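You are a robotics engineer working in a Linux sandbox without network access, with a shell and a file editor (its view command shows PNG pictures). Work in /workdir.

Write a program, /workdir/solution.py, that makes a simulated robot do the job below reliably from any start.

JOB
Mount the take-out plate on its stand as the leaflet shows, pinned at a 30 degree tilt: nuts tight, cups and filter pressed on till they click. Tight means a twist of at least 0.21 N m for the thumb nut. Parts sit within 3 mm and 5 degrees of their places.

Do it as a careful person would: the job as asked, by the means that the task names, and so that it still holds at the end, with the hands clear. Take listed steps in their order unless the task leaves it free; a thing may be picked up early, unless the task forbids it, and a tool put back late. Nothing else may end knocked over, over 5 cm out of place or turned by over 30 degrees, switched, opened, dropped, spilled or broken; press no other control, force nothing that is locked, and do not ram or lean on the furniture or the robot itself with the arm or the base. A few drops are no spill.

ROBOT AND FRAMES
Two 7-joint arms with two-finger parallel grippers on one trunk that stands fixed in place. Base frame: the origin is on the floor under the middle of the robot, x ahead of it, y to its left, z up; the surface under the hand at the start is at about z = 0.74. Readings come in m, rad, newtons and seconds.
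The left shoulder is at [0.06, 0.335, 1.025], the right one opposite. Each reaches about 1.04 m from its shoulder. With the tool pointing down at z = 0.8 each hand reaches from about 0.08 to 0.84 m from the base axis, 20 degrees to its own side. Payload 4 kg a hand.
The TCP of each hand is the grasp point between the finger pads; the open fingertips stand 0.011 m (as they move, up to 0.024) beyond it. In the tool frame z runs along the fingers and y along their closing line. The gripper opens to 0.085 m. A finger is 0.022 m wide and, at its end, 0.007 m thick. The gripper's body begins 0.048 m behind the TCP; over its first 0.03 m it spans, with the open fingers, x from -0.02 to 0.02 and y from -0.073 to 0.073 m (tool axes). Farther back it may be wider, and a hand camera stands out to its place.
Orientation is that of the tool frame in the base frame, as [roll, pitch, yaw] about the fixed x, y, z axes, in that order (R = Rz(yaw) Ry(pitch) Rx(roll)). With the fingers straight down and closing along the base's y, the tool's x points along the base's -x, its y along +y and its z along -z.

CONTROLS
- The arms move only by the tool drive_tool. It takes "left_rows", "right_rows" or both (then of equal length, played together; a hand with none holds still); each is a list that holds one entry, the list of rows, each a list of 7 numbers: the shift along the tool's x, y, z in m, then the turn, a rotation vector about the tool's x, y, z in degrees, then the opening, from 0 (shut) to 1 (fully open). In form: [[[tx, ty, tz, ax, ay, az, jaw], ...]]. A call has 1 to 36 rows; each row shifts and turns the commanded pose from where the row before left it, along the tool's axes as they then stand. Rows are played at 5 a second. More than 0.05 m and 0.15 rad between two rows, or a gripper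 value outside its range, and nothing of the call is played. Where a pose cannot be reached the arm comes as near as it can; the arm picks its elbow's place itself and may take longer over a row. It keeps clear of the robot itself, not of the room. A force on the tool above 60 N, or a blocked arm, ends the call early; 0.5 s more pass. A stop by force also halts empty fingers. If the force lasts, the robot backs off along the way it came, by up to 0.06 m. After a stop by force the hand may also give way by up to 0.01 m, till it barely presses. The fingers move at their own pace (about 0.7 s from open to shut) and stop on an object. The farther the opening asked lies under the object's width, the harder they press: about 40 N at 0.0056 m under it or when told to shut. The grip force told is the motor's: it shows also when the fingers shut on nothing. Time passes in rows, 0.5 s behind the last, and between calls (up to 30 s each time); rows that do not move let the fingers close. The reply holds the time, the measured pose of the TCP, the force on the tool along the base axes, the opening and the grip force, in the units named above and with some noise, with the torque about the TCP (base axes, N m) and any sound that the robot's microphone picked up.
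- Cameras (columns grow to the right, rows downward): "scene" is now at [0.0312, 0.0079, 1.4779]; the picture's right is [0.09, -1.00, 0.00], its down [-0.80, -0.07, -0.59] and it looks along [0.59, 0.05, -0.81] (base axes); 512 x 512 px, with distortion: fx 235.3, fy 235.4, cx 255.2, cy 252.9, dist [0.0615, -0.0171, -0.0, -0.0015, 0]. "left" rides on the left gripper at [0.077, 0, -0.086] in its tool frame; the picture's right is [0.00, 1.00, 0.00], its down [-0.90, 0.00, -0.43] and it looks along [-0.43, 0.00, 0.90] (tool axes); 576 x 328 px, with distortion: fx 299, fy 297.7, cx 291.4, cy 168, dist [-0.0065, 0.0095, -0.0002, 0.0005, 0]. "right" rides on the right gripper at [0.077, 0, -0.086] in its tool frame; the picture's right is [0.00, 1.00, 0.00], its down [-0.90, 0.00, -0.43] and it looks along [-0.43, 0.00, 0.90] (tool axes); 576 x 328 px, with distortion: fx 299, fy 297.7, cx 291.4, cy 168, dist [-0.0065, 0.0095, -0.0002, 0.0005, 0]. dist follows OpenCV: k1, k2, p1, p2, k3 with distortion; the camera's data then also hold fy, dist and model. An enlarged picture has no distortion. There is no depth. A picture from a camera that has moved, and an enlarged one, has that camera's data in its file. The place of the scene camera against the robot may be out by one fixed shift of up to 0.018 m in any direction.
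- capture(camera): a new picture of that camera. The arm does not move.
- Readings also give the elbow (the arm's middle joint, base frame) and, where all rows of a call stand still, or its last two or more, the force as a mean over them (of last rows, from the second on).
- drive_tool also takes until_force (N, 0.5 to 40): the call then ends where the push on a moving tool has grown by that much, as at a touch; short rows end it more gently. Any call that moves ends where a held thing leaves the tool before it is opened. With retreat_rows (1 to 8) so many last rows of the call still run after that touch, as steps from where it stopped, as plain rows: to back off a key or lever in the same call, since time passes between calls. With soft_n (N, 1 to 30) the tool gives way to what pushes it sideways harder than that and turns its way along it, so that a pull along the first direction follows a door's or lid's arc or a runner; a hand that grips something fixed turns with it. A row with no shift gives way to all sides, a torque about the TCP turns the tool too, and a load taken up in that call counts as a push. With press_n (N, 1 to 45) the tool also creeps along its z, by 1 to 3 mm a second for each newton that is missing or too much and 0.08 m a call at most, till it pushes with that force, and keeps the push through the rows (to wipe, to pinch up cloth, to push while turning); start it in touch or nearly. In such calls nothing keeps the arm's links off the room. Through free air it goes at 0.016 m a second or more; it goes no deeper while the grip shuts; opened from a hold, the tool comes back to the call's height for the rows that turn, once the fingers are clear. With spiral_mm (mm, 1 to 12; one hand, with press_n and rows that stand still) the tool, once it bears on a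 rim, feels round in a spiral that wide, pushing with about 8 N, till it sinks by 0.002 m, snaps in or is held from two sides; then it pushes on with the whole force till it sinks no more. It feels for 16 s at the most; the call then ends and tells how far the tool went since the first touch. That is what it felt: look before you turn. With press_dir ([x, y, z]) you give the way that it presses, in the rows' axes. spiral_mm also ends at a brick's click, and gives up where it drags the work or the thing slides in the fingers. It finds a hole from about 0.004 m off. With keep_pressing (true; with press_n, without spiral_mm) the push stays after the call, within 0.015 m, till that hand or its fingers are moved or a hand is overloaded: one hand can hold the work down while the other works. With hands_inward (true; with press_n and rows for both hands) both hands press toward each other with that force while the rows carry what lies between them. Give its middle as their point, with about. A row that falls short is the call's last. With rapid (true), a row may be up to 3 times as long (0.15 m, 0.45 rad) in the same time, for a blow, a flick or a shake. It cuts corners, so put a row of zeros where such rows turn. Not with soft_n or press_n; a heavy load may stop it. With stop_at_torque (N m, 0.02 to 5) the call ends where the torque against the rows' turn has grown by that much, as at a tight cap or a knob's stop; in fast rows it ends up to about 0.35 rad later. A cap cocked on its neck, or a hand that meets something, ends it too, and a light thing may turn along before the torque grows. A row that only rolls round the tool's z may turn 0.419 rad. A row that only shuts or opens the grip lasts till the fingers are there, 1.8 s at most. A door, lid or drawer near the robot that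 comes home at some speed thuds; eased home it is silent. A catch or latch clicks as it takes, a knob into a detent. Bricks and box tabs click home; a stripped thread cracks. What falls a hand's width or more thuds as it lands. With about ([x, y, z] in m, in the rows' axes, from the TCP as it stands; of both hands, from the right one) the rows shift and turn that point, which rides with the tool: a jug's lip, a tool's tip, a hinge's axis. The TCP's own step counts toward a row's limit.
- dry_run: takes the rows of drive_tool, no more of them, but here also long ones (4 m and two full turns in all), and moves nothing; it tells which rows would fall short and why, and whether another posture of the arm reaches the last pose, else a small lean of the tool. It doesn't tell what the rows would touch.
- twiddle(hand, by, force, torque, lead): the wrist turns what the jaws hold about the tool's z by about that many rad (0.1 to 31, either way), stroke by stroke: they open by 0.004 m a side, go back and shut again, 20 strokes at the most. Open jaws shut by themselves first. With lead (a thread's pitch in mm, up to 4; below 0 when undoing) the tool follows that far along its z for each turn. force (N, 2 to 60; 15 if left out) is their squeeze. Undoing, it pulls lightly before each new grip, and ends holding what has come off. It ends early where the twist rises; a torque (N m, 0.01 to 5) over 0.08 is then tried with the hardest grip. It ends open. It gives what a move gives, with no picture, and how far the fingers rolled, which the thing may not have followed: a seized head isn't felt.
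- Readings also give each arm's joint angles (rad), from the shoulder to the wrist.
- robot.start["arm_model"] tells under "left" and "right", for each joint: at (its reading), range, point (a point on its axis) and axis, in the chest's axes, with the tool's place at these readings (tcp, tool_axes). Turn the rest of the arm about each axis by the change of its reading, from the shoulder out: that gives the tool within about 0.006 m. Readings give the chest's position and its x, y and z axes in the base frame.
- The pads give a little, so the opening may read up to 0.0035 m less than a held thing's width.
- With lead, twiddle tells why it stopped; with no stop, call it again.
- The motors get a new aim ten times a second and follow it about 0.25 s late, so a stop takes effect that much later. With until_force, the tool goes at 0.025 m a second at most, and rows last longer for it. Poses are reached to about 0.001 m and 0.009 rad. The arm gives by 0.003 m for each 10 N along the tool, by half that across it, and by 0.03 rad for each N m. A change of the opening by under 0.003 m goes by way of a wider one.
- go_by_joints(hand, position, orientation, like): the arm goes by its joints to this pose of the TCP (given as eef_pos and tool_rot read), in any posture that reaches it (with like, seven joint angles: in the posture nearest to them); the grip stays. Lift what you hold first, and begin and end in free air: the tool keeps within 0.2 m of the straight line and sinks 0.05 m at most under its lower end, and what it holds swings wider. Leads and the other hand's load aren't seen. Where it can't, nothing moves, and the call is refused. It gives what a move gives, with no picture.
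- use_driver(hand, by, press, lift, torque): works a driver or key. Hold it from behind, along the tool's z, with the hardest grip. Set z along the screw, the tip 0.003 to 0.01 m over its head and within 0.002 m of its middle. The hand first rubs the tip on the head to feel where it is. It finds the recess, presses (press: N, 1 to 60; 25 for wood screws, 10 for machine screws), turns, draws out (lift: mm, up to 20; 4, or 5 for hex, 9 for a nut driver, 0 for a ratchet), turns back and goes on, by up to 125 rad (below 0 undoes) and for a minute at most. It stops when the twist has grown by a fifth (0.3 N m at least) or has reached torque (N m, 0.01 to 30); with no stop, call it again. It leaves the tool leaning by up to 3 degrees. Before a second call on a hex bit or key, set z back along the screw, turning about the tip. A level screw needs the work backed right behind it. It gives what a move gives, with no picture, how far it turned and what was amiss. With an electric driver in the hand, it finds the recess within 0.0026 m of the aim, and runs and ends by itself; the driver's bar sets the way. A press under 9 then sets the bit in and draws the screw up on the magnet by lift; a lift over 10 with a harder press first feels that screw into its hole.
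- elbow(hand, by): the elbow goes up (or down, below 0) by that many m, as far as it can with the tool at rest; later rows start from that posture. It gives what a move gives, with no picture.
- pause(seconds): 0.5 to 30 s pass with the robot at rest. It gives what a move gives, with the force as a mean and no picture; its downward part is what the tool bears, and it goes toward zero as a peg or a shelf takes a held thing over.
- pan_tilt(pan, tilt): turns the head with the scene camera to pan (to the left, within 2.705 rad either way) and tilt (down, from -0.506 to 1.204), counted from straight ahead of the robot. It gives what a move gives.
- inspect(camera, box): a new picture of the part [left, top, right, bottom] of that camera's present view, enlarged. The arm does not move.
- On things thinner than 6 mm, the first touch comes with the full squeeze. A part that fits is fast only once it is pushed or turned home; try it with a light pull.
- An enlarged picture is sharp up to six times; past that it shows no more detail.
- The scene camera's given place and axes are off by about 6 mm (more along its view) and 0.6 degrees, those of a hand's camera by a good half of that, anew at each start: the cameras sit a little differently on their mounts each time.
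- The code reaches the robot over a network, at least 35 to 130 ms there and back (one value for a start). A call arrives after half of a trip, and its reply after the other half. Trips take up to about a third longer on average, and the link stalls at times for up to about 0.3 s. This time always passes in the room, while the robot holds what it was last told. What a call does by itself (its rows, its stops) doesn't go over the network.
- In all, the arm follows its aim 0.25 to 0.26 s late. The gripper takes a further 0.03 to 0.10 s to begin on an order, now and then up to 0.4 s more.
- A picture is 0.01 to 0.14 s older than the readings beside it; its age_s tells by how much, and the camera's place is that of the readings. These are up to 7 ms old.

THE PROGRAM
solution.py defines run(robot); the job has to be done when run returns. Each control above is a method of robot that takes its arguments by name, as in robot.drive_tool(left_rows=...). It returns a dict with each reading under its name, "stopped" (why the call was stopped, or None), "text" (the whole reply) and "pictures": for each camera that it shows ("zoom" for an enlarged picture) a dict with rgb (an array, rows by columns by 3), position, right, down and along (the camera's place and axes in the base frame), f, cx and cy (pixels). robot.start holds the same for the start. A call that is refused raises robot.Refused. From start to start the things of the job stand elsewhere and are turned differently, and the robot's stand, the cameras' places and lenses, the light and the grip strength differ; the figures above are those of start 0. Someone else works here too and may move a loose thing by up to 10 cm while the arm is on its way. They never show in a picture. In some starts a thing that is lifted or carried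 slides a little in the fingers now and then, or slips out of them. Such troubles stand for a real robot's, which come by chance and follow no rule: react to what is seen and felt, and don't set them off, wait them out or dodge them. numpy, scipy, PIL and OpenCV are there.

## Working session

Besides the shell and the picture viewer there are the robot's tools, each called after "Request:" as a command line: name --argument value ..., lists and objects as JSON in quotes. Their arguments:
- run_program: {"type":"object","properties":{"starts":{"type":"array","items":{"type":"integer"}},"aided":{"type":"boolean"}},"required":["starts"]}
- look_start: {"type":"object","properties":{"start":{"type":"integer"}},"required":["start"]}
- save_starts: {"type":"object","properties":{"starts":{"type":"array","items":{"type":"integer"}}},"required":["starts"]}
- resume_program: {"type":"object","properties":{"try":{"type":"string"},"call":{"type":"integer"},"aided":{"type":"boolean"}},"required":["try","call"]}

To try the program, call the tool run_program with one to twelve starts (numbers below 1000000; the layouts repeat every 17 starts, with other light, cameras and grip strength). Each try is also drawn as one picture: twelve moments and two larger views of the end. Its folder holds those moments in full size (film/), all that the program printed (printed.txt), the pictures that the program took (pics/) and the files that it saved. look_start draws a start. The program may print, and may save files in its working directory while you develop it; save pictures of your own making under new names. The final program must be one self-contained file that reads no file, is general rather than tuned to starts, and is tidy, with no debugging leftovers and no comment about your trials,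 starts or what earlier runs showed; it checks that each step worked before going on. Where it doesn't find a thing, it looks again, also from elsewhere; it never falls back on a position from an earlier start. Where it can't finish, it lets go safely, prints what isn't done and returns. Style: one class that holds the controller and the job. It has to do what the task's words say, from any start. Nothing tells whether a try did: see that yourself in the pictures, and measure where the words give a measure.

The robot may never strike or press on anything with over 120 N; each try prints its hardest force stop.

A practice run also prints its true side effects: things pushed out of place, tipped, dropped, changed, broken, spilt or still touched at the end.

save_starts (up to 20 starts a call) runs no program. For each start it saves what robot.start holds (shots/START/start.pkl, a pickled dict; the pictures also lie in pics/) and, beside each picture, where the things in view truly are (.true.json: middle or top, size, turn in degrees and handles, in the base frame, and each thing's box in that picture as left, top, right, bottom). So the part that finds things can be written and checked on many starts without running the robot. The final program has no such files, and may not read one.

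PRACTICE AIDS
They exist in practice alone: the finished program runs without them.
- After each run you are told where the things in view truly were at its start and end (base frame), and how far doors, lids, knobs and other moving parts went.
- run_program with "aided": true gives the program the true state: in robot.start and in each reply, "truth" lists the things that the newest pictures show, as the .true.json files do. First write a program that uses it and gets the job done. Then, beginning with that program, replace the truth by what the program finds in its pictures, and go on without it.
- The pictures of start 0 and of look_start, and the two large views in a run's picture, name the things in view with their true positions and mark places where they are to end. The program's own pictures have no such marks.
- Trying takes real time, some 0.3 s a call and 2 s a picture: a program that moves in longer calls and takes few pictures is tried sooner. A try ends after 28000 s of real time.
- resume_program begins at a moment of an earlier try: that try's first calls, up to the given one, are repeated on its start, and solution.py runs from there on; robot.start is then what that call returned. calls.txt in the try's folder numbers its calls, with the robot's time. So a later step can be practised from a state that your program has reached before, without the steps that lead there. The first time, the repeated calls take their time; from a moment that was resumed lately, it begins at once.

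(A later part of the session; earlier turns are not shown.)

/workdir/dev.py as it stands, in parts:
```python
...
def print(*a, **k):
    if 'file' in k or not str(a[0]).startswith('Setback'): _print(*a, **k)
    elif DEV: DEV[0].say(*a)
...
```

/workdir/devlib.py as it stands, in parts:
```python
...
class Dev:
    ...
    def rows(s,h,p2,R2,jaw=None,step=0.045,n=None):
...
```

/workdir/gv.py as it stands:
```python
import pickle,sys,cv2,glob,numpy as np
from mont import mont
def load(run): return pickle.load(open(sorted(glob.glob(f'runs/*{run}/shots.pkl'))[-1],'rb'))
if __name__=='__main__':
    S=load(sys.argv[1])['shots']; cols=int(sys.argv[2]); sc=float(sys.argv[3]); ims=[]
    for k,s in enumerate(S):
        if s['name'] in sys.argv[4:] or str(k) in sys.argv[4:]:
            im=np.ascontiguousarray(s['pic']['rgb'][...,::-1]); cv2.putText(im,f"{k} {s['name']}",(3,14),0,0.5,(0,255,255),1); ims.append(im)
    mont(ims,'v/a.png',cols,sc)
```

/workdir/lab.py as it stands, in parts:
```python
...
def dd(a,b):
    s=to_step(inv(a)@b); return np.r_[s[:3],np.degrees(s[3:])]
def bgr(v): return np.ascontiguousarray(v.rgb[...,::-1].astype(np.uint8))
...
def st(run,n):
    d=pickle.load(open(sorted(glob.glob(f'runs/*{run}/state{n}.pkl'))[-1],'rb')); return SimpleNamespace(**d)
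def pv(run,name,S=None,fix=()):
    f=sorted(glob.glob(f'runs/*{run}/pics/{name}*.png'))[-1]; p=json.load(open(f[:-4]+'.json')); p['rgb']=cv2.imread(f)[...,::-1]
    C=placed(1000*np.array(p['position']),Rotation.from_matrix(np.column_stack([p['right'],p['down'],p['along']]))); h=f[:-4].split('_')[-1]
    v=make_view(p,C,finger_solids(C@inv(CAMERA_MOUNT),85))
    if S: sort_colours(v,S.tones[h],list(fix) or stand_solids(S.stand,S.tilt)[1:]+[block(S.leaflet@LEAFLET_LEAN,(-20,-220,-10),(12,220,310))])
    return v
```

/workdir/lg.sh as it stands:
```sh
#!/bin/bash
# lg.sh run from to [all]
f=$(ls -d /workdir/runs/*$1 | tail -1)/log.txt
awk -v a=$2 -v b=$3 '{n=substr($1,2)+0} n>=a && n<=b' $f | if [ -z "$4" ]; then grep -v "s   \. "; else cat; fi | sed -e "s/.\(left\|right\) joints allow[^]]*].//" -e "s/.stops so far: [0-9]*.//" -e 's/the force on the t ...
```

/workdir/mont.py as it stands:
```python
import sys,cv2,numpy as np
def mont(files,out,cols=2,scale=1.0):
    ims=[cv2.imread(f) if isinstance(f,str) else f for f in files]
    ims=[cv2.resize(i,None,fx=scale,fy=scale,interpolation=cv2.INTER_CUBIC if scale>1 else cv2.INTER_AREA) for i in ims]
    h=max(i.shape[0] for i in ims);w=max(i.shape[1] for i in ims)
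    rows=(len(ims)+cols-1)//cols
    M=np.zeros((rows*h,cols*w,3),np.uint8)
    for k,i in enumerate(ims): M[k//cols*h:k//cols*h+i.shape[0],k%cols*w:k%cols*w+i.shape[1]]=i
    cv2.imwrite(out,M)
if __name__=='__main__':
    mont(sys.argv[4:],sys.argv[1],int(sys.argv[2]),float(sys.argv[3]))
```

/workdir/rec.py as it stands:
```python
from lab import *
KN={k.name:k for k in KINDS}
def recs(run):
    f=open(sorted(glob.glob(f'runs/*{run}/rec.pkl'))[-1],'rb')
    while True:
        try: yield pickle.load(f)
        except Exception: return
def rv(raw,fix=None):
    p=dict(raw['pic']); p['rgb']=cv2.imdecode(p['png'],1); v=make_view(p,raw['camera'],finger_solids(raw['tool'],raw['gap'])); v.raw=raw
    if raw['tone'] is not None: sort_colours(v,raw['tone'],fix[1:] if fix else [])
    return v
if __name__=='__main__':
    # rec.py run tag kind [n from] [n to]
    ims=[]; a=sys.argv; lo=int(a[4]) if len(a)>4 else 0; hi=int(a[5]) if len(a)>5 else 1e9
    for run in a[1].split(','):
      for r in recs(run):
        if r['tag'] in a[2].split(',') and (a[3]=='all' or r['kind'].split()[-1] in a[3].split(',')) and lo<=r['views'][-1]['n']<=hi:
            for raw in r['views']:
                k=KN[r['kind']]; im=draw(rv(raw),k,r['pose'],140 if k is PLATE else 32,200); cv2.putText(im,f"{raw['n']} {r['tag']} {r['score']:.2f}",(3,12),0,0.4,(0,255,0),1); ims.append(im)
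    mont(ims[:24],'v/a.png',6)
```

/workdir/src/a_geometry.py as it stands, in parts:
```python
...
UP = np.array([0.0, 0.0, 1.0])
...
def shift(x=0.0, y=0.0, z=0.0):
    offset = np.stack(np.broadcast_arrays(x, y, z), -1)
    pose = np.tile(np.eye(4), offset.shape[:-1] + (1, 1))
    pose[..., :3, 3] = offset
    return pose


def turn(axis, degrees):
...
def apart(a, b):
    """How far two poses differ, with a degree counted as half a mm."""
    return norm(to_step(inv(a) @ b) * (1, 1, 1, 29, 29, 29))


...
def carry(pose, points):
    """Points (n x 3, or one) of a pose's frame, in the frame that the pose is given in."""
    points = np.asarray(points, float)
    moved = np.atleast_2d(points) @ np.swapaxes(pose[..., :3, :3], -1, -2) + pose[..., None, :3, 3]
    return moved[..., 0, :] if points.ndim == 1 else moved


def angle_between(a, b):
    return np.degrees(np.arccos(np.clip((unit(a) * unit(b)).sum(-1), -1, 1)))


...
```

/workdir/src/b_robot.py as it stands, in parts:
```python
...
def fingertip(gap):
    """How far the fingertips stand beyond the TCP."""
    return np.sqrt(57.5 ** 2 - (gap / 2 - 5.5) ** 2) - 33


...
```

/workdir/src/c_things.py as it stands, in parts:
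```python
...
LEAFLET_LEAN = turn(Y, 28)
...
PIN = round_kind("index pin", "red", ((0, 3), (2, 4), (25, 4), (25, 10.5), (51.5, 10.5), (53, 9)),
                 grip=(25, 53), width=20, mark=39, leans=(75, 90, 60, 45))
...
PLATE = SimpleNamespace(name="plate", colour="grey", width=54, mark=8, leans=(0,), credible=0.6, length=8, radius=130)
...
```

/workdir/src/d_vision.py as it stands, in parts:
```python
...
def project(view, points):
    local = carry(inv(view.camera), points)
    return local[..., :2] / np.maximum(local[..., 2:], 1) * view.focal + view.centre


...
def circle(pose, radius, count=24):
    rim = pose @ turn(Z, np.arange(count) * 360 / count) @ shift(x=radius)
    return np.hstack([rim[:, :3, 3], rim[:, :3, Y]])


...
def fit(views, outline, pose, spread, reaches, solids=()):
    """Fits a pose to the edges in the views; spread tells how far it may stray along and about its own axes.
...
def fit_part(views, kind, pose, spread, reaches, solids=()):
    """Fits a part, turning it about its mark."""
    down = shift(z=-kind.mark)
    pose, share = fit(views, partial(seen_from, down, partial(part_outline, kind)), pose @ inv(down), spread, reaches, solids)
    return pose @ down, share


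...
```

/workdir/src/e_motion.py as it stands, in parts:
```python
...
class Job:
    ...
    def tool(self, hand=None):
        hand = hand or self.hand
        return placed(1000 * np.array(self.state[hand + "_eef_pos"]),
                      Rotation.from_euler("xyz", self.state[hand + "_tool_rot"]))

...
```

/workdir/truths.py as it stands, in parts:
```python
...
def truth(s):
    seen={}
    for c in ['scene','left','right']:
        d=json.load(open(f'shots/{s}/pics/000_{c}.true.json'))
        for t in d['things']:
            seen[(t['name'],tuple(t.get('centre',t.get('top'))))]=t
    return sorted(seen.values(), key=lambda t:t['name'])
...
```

View /workdir/v/a.png

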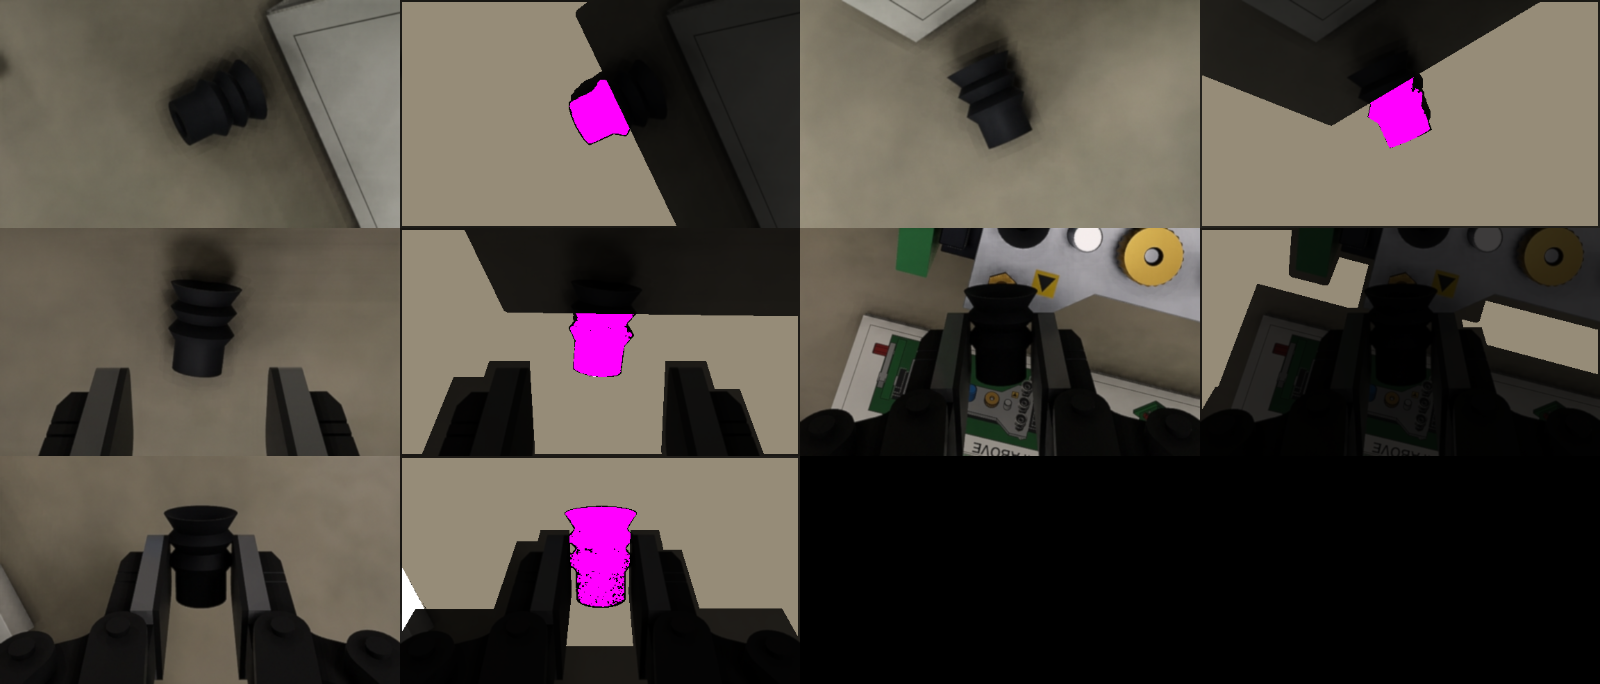

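View /workdir/runs/016_start1/film.png

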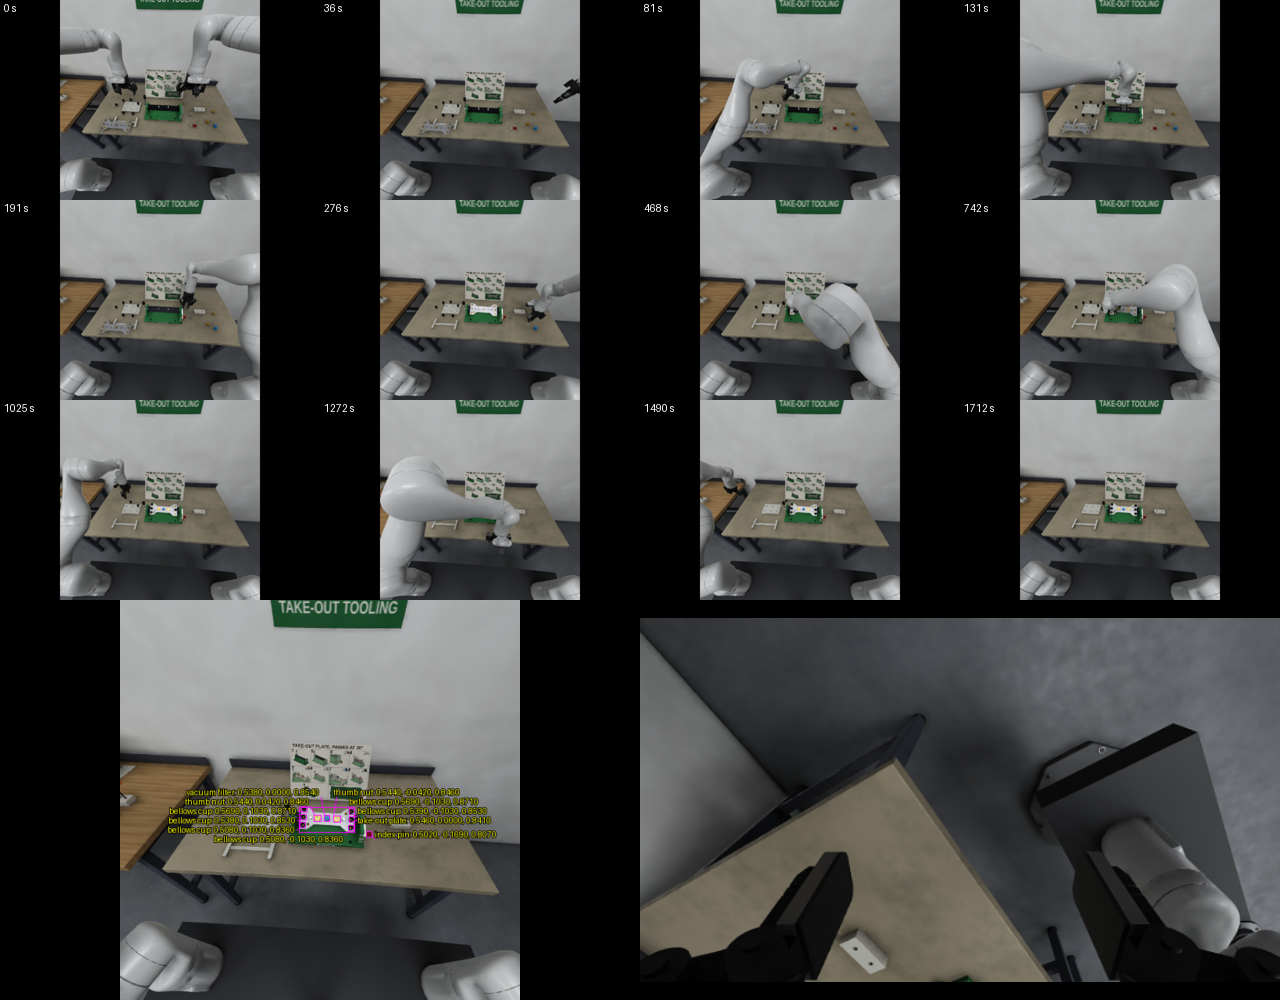

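```bash
cd /workdir && for s in 11 2; do ./lg.sh 016_start$s 0 999 | grep -A2 '! drive' | grep -v Setback | cut -c1-150; done; ./lg.sh 016_start1 360 366 all; cat truths.py ed.py fk.sh; cat fake.py; ls shots | tr '\n' ' '
```

```text
#119 278s ! drive_tool the thumb nut slipped out of the fingers S [-99.5 41.4 112.8] [0.9 0.7 0.1 1.7 0.5 0.6 0.1] [] [] None
#127 296s examine thumb nut S [-115.5 97.2 8.7] tilt 0.0 score 0.94 err [0.3 0.3 0.2] truetilt 0 
--
#219 808s ! drive_tool the dowel slipped out of the fingers S [-111.5 -73.2 116.5] [0.6 0.5 -0.1 2. 0.9 0.5 -0.4] [] [] None
#228 821s examine dowel S [-120.3 -154. 7.5] tilt 90.0 score 0.70 err [-0.2 0.1 0.] truetilt 90 
--
#238 850s ! drive_tool the dowel slipped out of the fingers S [-139.7 -151.9 88.4] [1.2 0.7 0.2 1.7 0.9 0.3 0.8] [] [] None
#248 872s examine dowel S [-141.3 -159.4 7.5] tilt 90.0 score 0.77 err [-0.2 -0.4 0.] truetilt 90 
--
#256 892s ! drive_tool the dowel slipped out of the fingers S [-61.3 -155.7 158.1] [0.8 0.7 0. 1.7 0.6 0.1 0.9] [] [] thud
#267 912s examine dowel S [-74.9 -211.8 7.5] tilt 90.0 score 0.73 err [0.2 -0.8 0.] truetilt 90 
#308 968s ! drive_tool the cup slipped out of the fingers S [-90. 5.6 105.] [-0.4 0.4 -0.3 2.2 0.6 0.4 1.5] [] [] None
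#319 989s examine cup S [-55.2 461.6 13.9] tilt 0.0 score 0.89 err [-0.3 -0.2 0.5] truetilt 0 
#360 1083s again cup S [86.5 259.7 24.4] tilt 0.0 score 1.11 moved [-1.5 0.3 -0. -0. -0. -0.] err [1.3 -0.1 0.5] truetilt 0 priorerr [-0.2 0.2 0.5] 
#361 1085s . drive l [637. 260.3 814.6] F [-0.7 -0.3 -0.3] gap 29.7 
#362 1087s . drive l [636.4 259.9 784.8] F [0.2 -0.1 0.1] gap 29.7 {'until_force': 6} 
#363 1088s . drive l [636.3 259.9 784.6] F [-1.1 0.3 -0.3] gap 21.7 
#364 1090s . drive l [635.8 259.8 843.9] F [-0.3 -0.8 1.] gap 21.7 
#365 1093s ! drive_tool the cup slipped out of the fingers S [-100.4 210.6 116.] [0.3 0.4 0. 2.1 0.1 0.5 -0.3] [] [] thud
#365 1093s Setback: the cup slipped out of the fingers.
#366 1094s . drive l [450.2 210.5 855.2] F [-0.3 0.1 -0.6] gap 5.8 
import json,sys
def truth(s):
    seen={}
    for c in ['scene','left','right']:
        d=json.load(open(f'shots/{s}/pics/000_{c}.true.json'))
        for t in d['things']:
            seen[(t['name'],tuple(t.get('centre',t.get('top'))))]=t
    return sorted(seen.values(), key=lambda t:t['name'])
if __name__=='__main__':
  for s in range(17):
    print('---',s)
    for t in truth(s):
        if 'moves' in t: print('  ',t['name'],t['centre'],t['handles'],t['axis'],t['pivot'],t['now'])
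        else: print('  ',t['name'],t['centre'],t['yaw'],t['tilt'], t['size'] if t['name'] not in ('bellows cup','thumb nut','locating dowel','index pin','vacuum filter','take-out plate','plate rest') else '')
import glob
def rep(old,new,count=1):
    hits=[f for f in sorted(glob.glob('/workdir/src/*.py')) if old in open(f).read()]
    assert len(hits)==1 or (count==0 and hits),(hits,old[:80])
    for f in hits:
        s=open(f).read(); assert count==0 or s.count(old)==count,(s.count(old),old[:80]); open(f,'w').write(s.replace(old,new))
def fn(name,new):
    """replace a whole function or method"""
    import re
    for f in sorted(glob.glob('/workdir/src/*.py')):
        s=open(f).read(); m=re.search(r'^( *)def '+name+r'\(.*\n(?:(?:\1 +.*)?\n)*',s,re.M)
        if m:
            t=m.group(0); tail=t[len(t.rstrip('\n')):]
            open(f,'w').write(s[:m.start()]+(new.strip('\n')+tail if new.strip() else '')+s[m.end():]); return
    raise KeyError(name)
export OMP_NUM_THREADS=1 OPENBLAS_NUM_THREADS=1; cd /workdir; (python fake.py 0 1 2 3 4 5 6 7 8 > f1.txt 2>&1 & python fake.py 9 10 11 12 13 14 15 16 > f2.txt 2>&1; wait); cat f1.txt f2.txt | uniq | cut -c1-330
import glob,pickle,time,sys
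exec(''.join(open(f).read() for f in sorted(glob.glob('src/*.py'))))
from gv import load
from truths import truth
np.set_printoptions(precision=1,suppress=True,linewidth=170)
K={'index pin':PIN,'thumb nut':NUT,'locating dowel':DOWEL,'vacuum filter':FILTER,'bellows cup':CUP,'take-out plate':PLATE}
crowding=lambda v,p:0*p[...,0]; settle=lambda v,k,p,*a,**b:(p,1); credit=lambda *a:1
class Fake(Job):
    def __init__(s,k):
        start=pickle.load(open(f'shots/{k}/start.pkl','rb')); super().__init__(SimpleNamespace(start=start)); s.state=dict(start); T=truth(k)
        try: T=T+[t for t in load(f'01[01]_start{k}')['things'] if not any(u['name']==t['name'] and norm(np.subtract(u['centre'],t['centre']))<0.01 for u in T)]
        except Exception: pass
        c=([t for t in T if 'cradle' in t['name']]+[dict(pivot=pickle.load(open('runs/013_start5/state4.pkl','rb'))['stand'][:3,3]/1e3)])[0]; s.stand=shift(c['pivot'][0]*1e3,c['pivot'][1]*1e3,740)@turn(Z,{2:-45,13:-45,5:45,14:45}.get(k,0))
        L=[t for t in T if t['name']=='leaflet']; s.leaflet=shift(L[0]['centre'][0]*1e3,L[0]['centre'][1]*1e3,740)@turn(Z,L[0]['yaw']+90)@shift(-96) if L else s.stand@shift(220)
        s.mounts=dict.fromkeys(HANDS,CAMERA_MOUNT); P=carry(s.stand,CELLS); s.bare[:]=(distance(P+5*UP,s.fixtures())>0)&(CELLS[...,0]>-215); s.parts=[]; s.out=[]; s.top=0; s.calls=0; s.T=T
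        for t in T:
            if t['name'] in K or t['name'] in('cup board','plate rest','dowel holder'): s.bare[norm(P[...,:2]-np.array(t['centre'][:2])*1e3,axis=-1)<max(t['size'])*550]=0
            if t['name'] in K:
                kind=K[t['name']]; c=np.array(t['centre'])*1e3
                s.add(kind,shift(*c)@turn(Z,t['yaw']+90)@(shift(z=-11) if kind is PLATE else turn(Y,t['tilt'])@shift(z=-kind.length/2)))
    def add(s,kind,pose):
        g=s.sighting(kind,carry(pose,kind.mark*UP)); g.trust=5; s.parts.insert(0,SimpleNamespace(kind=kind,pose=pose,frames=[],sighting=g))
    def put(s,q,pose):
        h=s.hand; T=joint_frames(s.arms[h],q)[7]
        if apart(T,pose)<3: T=pose
        elif not ''.join(s.out[-1:]).startswith('SHORT'): s.out.append(f'SHORT{apart(T,pose):.0f}{q}'.replace('  ',' '))
        s.state.update({h+'_joint angles':q,h+'_eef_pos':T[:3,3]/1e3,h+'_tool_rot':Rotation.from_matrix(T[:3,:3]).as_euler('xyz')})
        if s.held: s.top=max(s.top,(T@s.held.pose)[2,3]-740)
    def command(s,c,**a):
        arm=s.arms[s.hand]; s.calls+=1
        if c=='go_by_joints':
            P=placed(1e3*np.array(a['position']),Rotation.from_euler('xyz',a['orientation'])); s.put(solve_joints(arm,P,np.array(a['like'])),P)
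            if s.held: s.out.append('JOINTS')
        if c=='drive_tool':
            P=s.aim
            for r in a[s.hand+'_rows'][0]:
                assert norm(r[:3])<0.05 and np.radians(norm(r[3:6]))<0.15,r
                P=P@from_step(np.r_[1e3*np.array(r[:3]),np.radians(r[3:6])]); s.put(solve_joints(arm,P,s.angles()),P)
            s.state[s.hand+'_finger_gap']=(s.opening or s.width)/1e3
    def frame(s): return SimpleNamespace(camera=s.camera())
    def zoom(s,*a): return s.frame()
    def check_hold(s): pass
    def in_place(s,seat): return True
    def grip(s,tool,way,width): s.width=width; super().grip(tool,way,width)
    def measure_tilt(s): pass
    def find(s,kind):
        s.part=[p for p in s.parts if p.kind is kind][0]; V=[]
        for _ in range(2):
            V.append(s.look(s.part.sighting.point,205+kind.radius/2,30,V))
            if V[-1] is None: raise RuntimeError('no view')
        return s.part
    def plan(s,part,seat):
        p=super().plan(part,seat); s.out.append(f"{p.hand[0]}{p.cost:.0f}/{angle_between(p.grip[:3,2],-UP):.0f}"+('' if p.goal.final else 'R')); return p
    def insert(s,seat,target,way):
        s.hover(target@inv(s.held.pose),way); s.slide(target@inv(s.held.pose),10); s.way_out=way; s.done.append(seat); s.parts=[p for p in s.parts if p is not s.part]; s.let_go()
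    def put_down(s,target):
        s.hover(target@inv(s.held.pose),LIFT*UP); s.slide(target@inv(s.held.pose),10); s.way_out=LIFT*UP; s.parts=[p for p in s.parts if p is not s.part]; s.add(s.held.kind,target); s.let_go()
if __name__=='__main__':
  for k in map(int,sys.argv[1:]):
    j=Fake(k); t0=time.time()
    for h in HANDS: j.use(h); j.park()
    j.persist(j.tilt_cradle); line=[]
    for seat in SEATS:
        j.out=[]; j.top=0
        if not any(p.kind is seat.kind for p in j.parts): j.done.append(seat); continue
        try: j.persist(j.mount,seat)
        except RuntimeError as e: j.out.append('FAIL'); j.done.append(seat)
        line.append(seat.name.split()[-1][:3]+':'+','.join(j.out)+f'^{j.top:.0f}')
    print(k,*line,f'{j.calls} calls {time.time()-t0:.0f}s',flush=True)
0 1 10 11 12 13 14 15 16 2 3 4 5 6 7 8 9 
```

```bash
cd /workdir && python - <<'E'
from rec import *
from truths import truth
ims=[]
for s in (0,1,2,5,7,11):
    S=st(f'016_start{s}',30); S2=st(f'016_start{s}',2)
    im=cv2.resize(np.uint8(S.bare[::-1,::-1]*200),None,fx=4,fy=4,interpolation=0); im=cv2.cvtColor(im,8)
    for g in S.sightings:
        p=carry(inv(S.stand),g.point); cv2.circle(im,(int((650-p[1])*.4),int((380-p[0])*.4)),int(2+2*np.log1p(g.trust*5)),dict(cup=(255,0,255),dowel=(0,200,0)).get(g.kind.name,(0,0,255)),1)
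    ims.append(np.pad(im,((3,3),(3,3),(0,0)),constant_values=90))
    L=[t for t in truth(s) if t['name']=='leaflet']
    if L: T=shift(L[0]['centre'][0]*1e3,L[0]['centre'][1]*1e3,740)@turn(Z,L[0]['yaw']+90)@shift(-96); print(s,L[0]['size'],dd(S.stand,T),dd(T,S.leaflet),dd(T,S.stand@inv(S2.stand)@S.leaflet))
mont(ims,'v/a.png',2)
for t in truth(0):
    if t['name'] in ('cup board','plate rest','dowel holder'): print(t['name'],t['size'],t['centre'])
E
```

```text
plate rest [0.206, 0.09, 0.012] [0.504, 0.343, 0.746]
```

View /workdir/v/a.png

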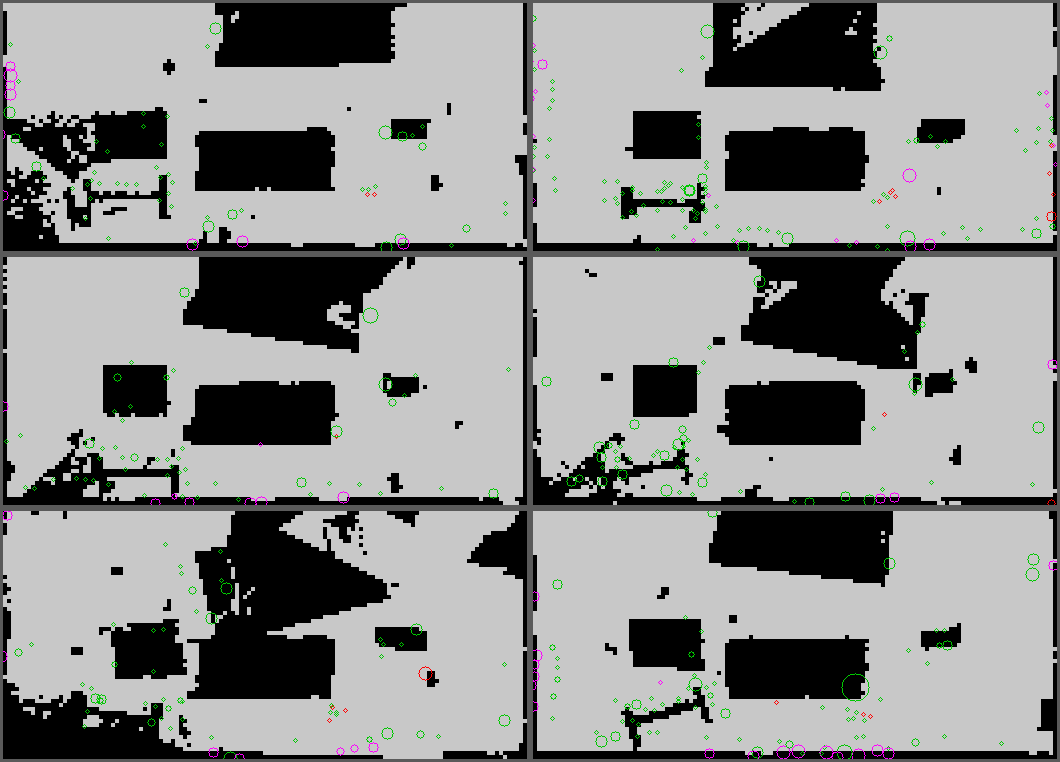

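```bash
cd /workdir && cat t_leaf2.py | head -30; python - <<'E'
from rec import *
ims=[]
L=pickle.load(open('leaflets.pkl','rb')); print(type(L), list(L)[:20] if isinstance(L,dict) else len(L))
for s in (0,1,2,5,7,11):
    S=st(f'016_start{s}',2); f=sorted(glob.glob(f'runs/016_start{s}/pics/*scene.png'))[-1]
    v=pv(f'016_start{s}',f.split('/')[-1][:-4]); im=bgr(v); c=project(v,carry(S.stand,(200,0,120))); k=3
    A=np.array([[k,0,240-k*c[0]],[0,k,200-k*c[1]]]); im=cv2.warpAffine(im,A,(480,400),flags=cv2.INTER_CUBIC)
    P=project(v,carry(S.leaflet@LEAFLET_LEAN,[(0,-210,0),(0,210,0),(0,210,297),(0,-210,297)]))*k+A[:,2]; cv2.polylines(im,[np.int32(P)],1,(0,255,255)); ims.append(im)
mont(ims,'v/a.png',3)
E
```

```text
from lab import *
out={}
for k in RUNS+[5]:
    D=load(f'01[01]_start{k}'); v=sv(D['shots'][1]); t=time.time(); P=spot_stand(v); L=spot_leaflet(v,P)
    if k==5: print(dd(P,L)); continue
    out[k]=L2=shift(*(D['stand']-P)[:3,3])@L
    tr=[shift(t['centre'][0]*1e3,t['centre'][1]*1e3,740)@turn(Z,t['yaw']+90)@shift(-96) for t in D['things'] if t['name']=='leaflet']
    print(k,dd(D['stand'],P)[[0,1,5]],dd(D['stand'],L2)[[0,1,5]],dd(tr[0],L2)[[0,1,5]] if tr else '',round(time.time()-t,1))
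pickle.dump(out,open('leaflets.pkl','wb'))
<class 'dict'> [0, 1, 2, 4, 7, 8, 9, 10, 11, 12, 13, 14, 16]
```

View /workdir/v/a.png

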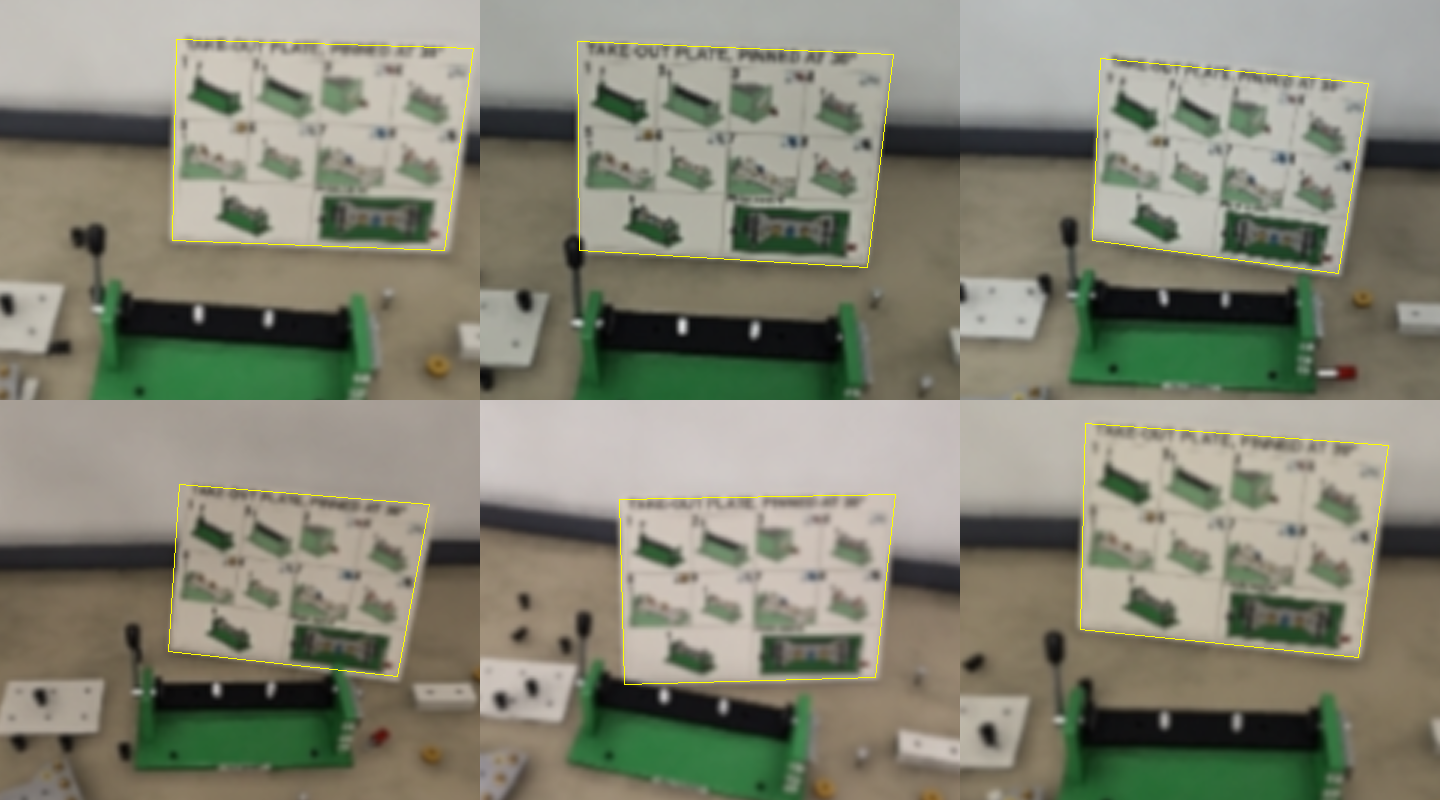

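```bash
cd /workdir && cp -r src src_v2 && cat > t_hold.py <<'E'
from rec import *
def held_fit(view,kind,tool,held,gap):
    pads = shift(z=fingertip(gap) - 4) @ turn(Y, -35)
    outline = partial(seen_from, inv(pads) @ held, partial(part_outline, kind))
    guesses = tool @ pads @ np.vstack([shift(x=[0, -3, 3]), turn(Y, [-90, -60, -35, -15, 15, 35, 60, 90])])
    found = [fit([view], outline, guess, (2, 0.1, SP, 0.1, 6, 0.1), (4, 3, 2, 1.5, 1, 0.7, 0.7)) for guess in guesses]
    pose, share = max(found, key=lambda pair: pair[1] - min(apart(pair[0], guesses[0]) / 100, 0.08))
    return pose@inv(pads)@held, share, dd(guesses[0],pose), found[0][1]
SP=float(sys.argv[1]); rows=[]
for run in sorted(glob.glob('runs/01[3-9]*/rec.pkl')+glob.glob('runs/02*/rec.pkl')):
    run=run.split('/')[1]
    for r in recs(run):
        if r['tag']=='hold' and 'true' in r:
            raw=r['views'][0]; v=rv(raw); k=KN[r['kind']]
            P,sh,d,s0=held_fit(v,k,raw['tool'],inv(raw['tool'])@r['prior'],raw['gap'])
            mid=(0,0,11 if k is PLATE else k.length/2); t=np.array(r['true']['centre'])*1e3; R=raw['tool'][:3,:3]
            e=(carry(P,mid)-t)@R; pe=(carry(r['prior'],mid)-t)@R; dt=r['true']['tilt']-angle_between(r['prior'][:3,2],UP)
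            ap=norm(d*(1,1,1,.5,.5,.5)); rows.append((ap,sh))
            if ap>1.8 or sh<0.36 or abs(dt)>4 or norm(pe)>2: print(run,raw['n'],k.name,f'{sh:.2f} {s0:.2f} ap {ap:.1f}',d[[0,2,4]].round(1),'err',e[::2].round(1),'prior',pe[::2].round(1),f'dtilt {dt:.0f}')
print(len(rows),np.percentile(rows,(5,50,90),axis=0))
E
python t_hold.py 0.2
```

```text
013_start0 73 index pin 0.32 0.32 ap 2.2 [ 1.4 -0.   3.4] err [ 0.5 -0.8] prior [-0.7 -0.6] dtilt 0
013_start0 458 cup 0.53 0.25 ap 9.3 [-0.4  0.1 18.6] err [0.2 0.8] prior [-0.4  1.7] dtilt 19
013_start0 463 cup 0.51 0.23 ap 9.3 [-0.4  0.1 18.6] err [0.3 0.8] prior [-0.3  1.6] dtilt 19
013_start0 468 cup 0.52 0.24 ap 9.3 [-0.4  0.1 18.6] err [0.6 0.1] prior [0.  0.9] dtilt 19
013_start0 473 cup 0.53 0.24 ap 9.3 [-0.4  0.1 18.6] err [0.5 0.5] prior [-0.1  1.4] dtilt 19
013_start0 478 cup 0.53 0.25 ap 9.3 [-0.4  0.1 18.6] err [0.5 0.9] prior [-0.1  1.7] dtilt 19
013_start0 483 cup 0.54 0.24 ap 9.2 [-0.4  0.  18.4] err [0.1 0.9] prior [-0.6  1.8] dtilt 19
013_start0 488 cup 0.53 0.24 ap 9.3 [-0.4  0.1 18.6] err [0.8 0.5] prior [0.2 1.3] dtilt 19
013_start0 493 cup 0.54 0.24 ap 9.3 [-0.4  0.1 18.6] err [0.6 0.5] prior [0.  1.3] dtilt 19
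013_start0 498 cup 0.53 0.24 ap 9.3 [-0.4  0.1 18.6] err [0.8 1. ] prior [0.2 1.8] dtilt 19
013_start0 503 cup 0.51 0.23 ap 9.2 [-0.4  0.  18.4] err [0.6 0.3] prior [0.  1.2] dtilt 19
013_start1 87 index pin 0.38 0.27 ap 1.0 [-0.7  0.   1.5] err [ 1.7 -0.2] prior [ 2.3 -0.2] dtilt 0
013_start1 110 index pin 0.46 0.37 ap 2.0 [-0.6  0.   3.9] err [-0.6  4.9] prior [-0.1  4.1] dtilt 1
013_start11 102 index pin 0.40 0.40 ap 1.1 [-1.   0.  -0.5] err [ 1.9 -4.8] prior [ 2.7 -4.1] dtilt -6
013_start11 126 index pin 0.42 0.34 ap 2.8 [2.  0.  4.1] err [ 1.8 -0.8] prior [-0.2 -3.1] dtilt -4
013_start11 188 plate 0.54 0.54 ap 0.3 [-0.1 -0.   0.3] err [-0.2  2. ] prior [-0.2  2.1] dtilt 0
013_start2 80 index pin 0.53 0.53 ap 1.3 [ 1.3 -0.   0.4] err [-1.4 -2.9] prior [-2.5 -3.8] dtilt -8
013_start2 127 index pin 0.54 0.54 ap 1.3 [ 0.4 -0.  -2.5] err [-2.7  1.5] prior [-2.8  1.8] dtilt 0
013_start2 150 index pin 0.53 0.42 ap 2.6 [-0.7  0.3  4.9] err [-1.   1.6] prior [-0.4  0.1] dtilt 0
013_start5 56 index pin 0.49 0.49 ap 0.2 [-0.1  0.  -0.3] err [ 1.2 -2.6] prior [ 1.3 -2.4] dtilt -4
013_start5 124 index pin 0.52 0.52 ap 1.8 [-0.9  0.  -3.2] err [ 0.5 -2. ] prior [ 1.2 -0.4] dtilt 0
013_start5 170 index pin 0.51 0.51 ap 1.9 [-0.7  0.  -3.6] err [ 0.9 -1.4] prior [1.4 0.3] dtilt -0
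013_start7 55 index pin 0.55 0.47 ap 6.0 [-0.6  0.2 11.9] err [1.2 3.8] prior [1.3 0.5] dtilt 0
013_start7 78 index pin 0.51 0.44 ap 5.0 [-0.9  0.3  9.9] err [0.5 2.2] prior [ 1.3 -0.4] dtilt 0
013_start7 143 index pin 0.43 0.43 ap 1.8 [ 0.7 -0.   3.3] err [2.7 1.5] prior [ 2.1 -0.1] dtilt 0
016_start0 369 cup 0.30 0.30 ap 0.2 [0.1 0.  0.3] err [-0.5 -1. ] prior [-0.6 -1. ] dtilt -0
016_start1 71 index pin 0.41 0.33 ap 2.2 [-1.5  0.  -3.3] err [-0.5 -1.9] prior [ 0.9 -0.2] dtilt 0
016_start1 99 plate 0.37 0.37 ap 1.3 [-0.6  0.1 -2.2] err [ 1.8 -0. ] prior [2.1 0.2] dtilt -0
016_start1 295 cup 0.52 0.52 ap 0.9 [-0.8 -0.1 -0.5] err [-0.3  3.5] prior [0.4 4.1] dtilt -1
016_start1 569 cup 0.38 0.19 ap 16.3 [ -1.1  -0.8 -32.6] err [-9.7  3. ] prior [-6.  6.] dtilt 89
016_start1 577 cup 0.30 0.30 ap 1.1 [1.  0.  1.2] err [-6.1  5.8] prior [-7.   5.1] dtilt 75
016_start1 597 cup 0.34 0.34 ap 0.3 [ 0.2  0.  -0.2] err [1.6 1. ] prior [1.4 0.9] dtilt -0
016_start11 95 plate 0.55 0.53 ap 0.3 [-0.2 -0.  -0.1] err [-1.   2.5] prior [-0.8  2.7] dtilt 0
016_start11 279 dowel 0.47 0.47 ap 2.2 [-1.1 -0.   3.7] err [-0.6  0.8] prior [0.  1.2] dtilt -0
016_start11 506 cup 0.35 0.35 ap 0.3 [0.2 0.  0.1] err [0.6 0.3] prior [0.5 0.2] dtilt 1
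016_start2 54 index pin 0.52 0.50 ap 1.9 [0.9 0.1 3.4] err [-0.2  1.1] prior [-1.1 -0.3] dtilt -4
016_start5 52 index pin 0.45 0.25 ap 28.0 [ -0.8  -1.4 -55.9] err [  4.7 -15.2] prior [ 0.9 -0. ] dtilt 1
016_start7 148 thumb nut 0.38 0.30 ap 4.2 [3.  0.  5.9] err [-3.5 -0.9] prior [-6.2 -2.6] dtilt 63
142 [[0.18 0.37]
 [0.53 0.54]
 [4.06 0.67]]
```

```bash
cd /workdir && cat > t_pin.py <<'E'
from rec import *
import lab
from truths import truth
print([t['size'] for t in truth(0) if t['name']=='index pin'])
R=[]
for run in sorted(glob.glob('runs/01[6-9]*/rec.pkl')):
    for r in recs(run.split('/')[1]):
        if r['kind']=='index pin' and r['tag'] in('hold','again','examine') and r['score']>0.4: r['v']=[rv(x) for x in r['views']]; R.append(r)
for prof in [((0, 3), (2, 4), (25, 4), (25, 10.5), (51.5, 10.5), (53, 9)),((0, 3), (2, 4), (25, 4), (25, 10.2), (51.5, 10.2), (53, 9)),((0, 3), (2, 4), (25, 4), (25, 10.2), (52, 10.2), (53, 9.4)),((0, 3), (2, 4), (25, 4), (25, 10.2), (53, 10.2)),((0, 3), (2, 4), (25, 4), (25, 10.0), (51.5, 10.0), (53, 9)),((0, 3), (2, 4), (25, 4), (25, 10.2), (51.5, 10.2), (53, 8.7)),((0, 3), (2, 4), (25, 4), (25,9.3),(26, 10.2), (51.5, 10.2), (53, 9))]:
    PIN.profile=prof; o={}; D=[]
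    for r in R:
        if r['tag']=='hold':
            raw=r['views'][0]; tool=raw['tool']; pads = shift(z=fingertip(raw['gap']) - 4) @ turn(Y, -35)
            outline = partial(seen_from, inv(pads) @ inv(tool)@r['prior'], partial(part_outline, PIN))
            P,s=fit(r['v'],outline,tool@pads,(2,.3,2,.1,6,.1),(4,3,2,1.5,1,.7,.7)); D.append(dd(tool@pads,P)[[0,2,4]])
        else: P,s=fit_part(r['v'],PIN,r['pose'],(1,1,1,1,1,.01),(2,1.5,1,.7,.7))
        o.setdefault(r['tag'],[]).append(s)
    print(prof[3:],{k:round(float(np.mean(v)),2) for k,v in o.items()},np.mean(D,0),np.std(D,0))
E
python t_pin.py
```

```text
[[0.02, 0.02, 0.053]]
((25, 10.5), (51.5, 10.5), (53, 9)) {'examine': 0.46, 'again': 0.52, 'hold': 0.61} [-0.26  4.48 -0.03] [0.5  0.7  1.31]
((25, 10.2), (51.5, 10.2), (53, 9)) {'examine': 0.44, 'again': 0.58, 'hold': 0.59} [-0.29  3.73 -0.22] [0.53 0.63 1.49]
((25, 10.2), (52, 10.2), (53, 9.4)) {'examine': 0.43, 'again': 0.57, 'hold': 0.49} [-0.34  4.68 -1.21] [0.54 0.49 1.94]
((25, 10.2), (53, 10.2)) {'examine': 0.43, 'again': 0.63, 'hold': 0.47} [ 0.23  0.51 -0.54] [0.32 0.84 2.18]
((25, 10.0), (51.5, 10.0), (53, 9)) {'examine': 0.42, 'again': 0.54, 'hold': 0.59} [-0.3   3.11 -0.41] [0.53 0.71 1.69]
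((25, 10.2), (51.5, 10.2), (53, 8.7)) {'examine': 0.45, 'again': 0.59, 'hold': 0.65} [-0.26  2.39  0.67] [0.49 0.69 1.28]
((25, 9.3), (26, 10.2), (51.5, 10.2), (53, 9)) {'examine': 0.44, 'again': 0.61, 'hold': 0.6} [-0.43  2.89 -0.88] [0.57 0.56 1.96]
```

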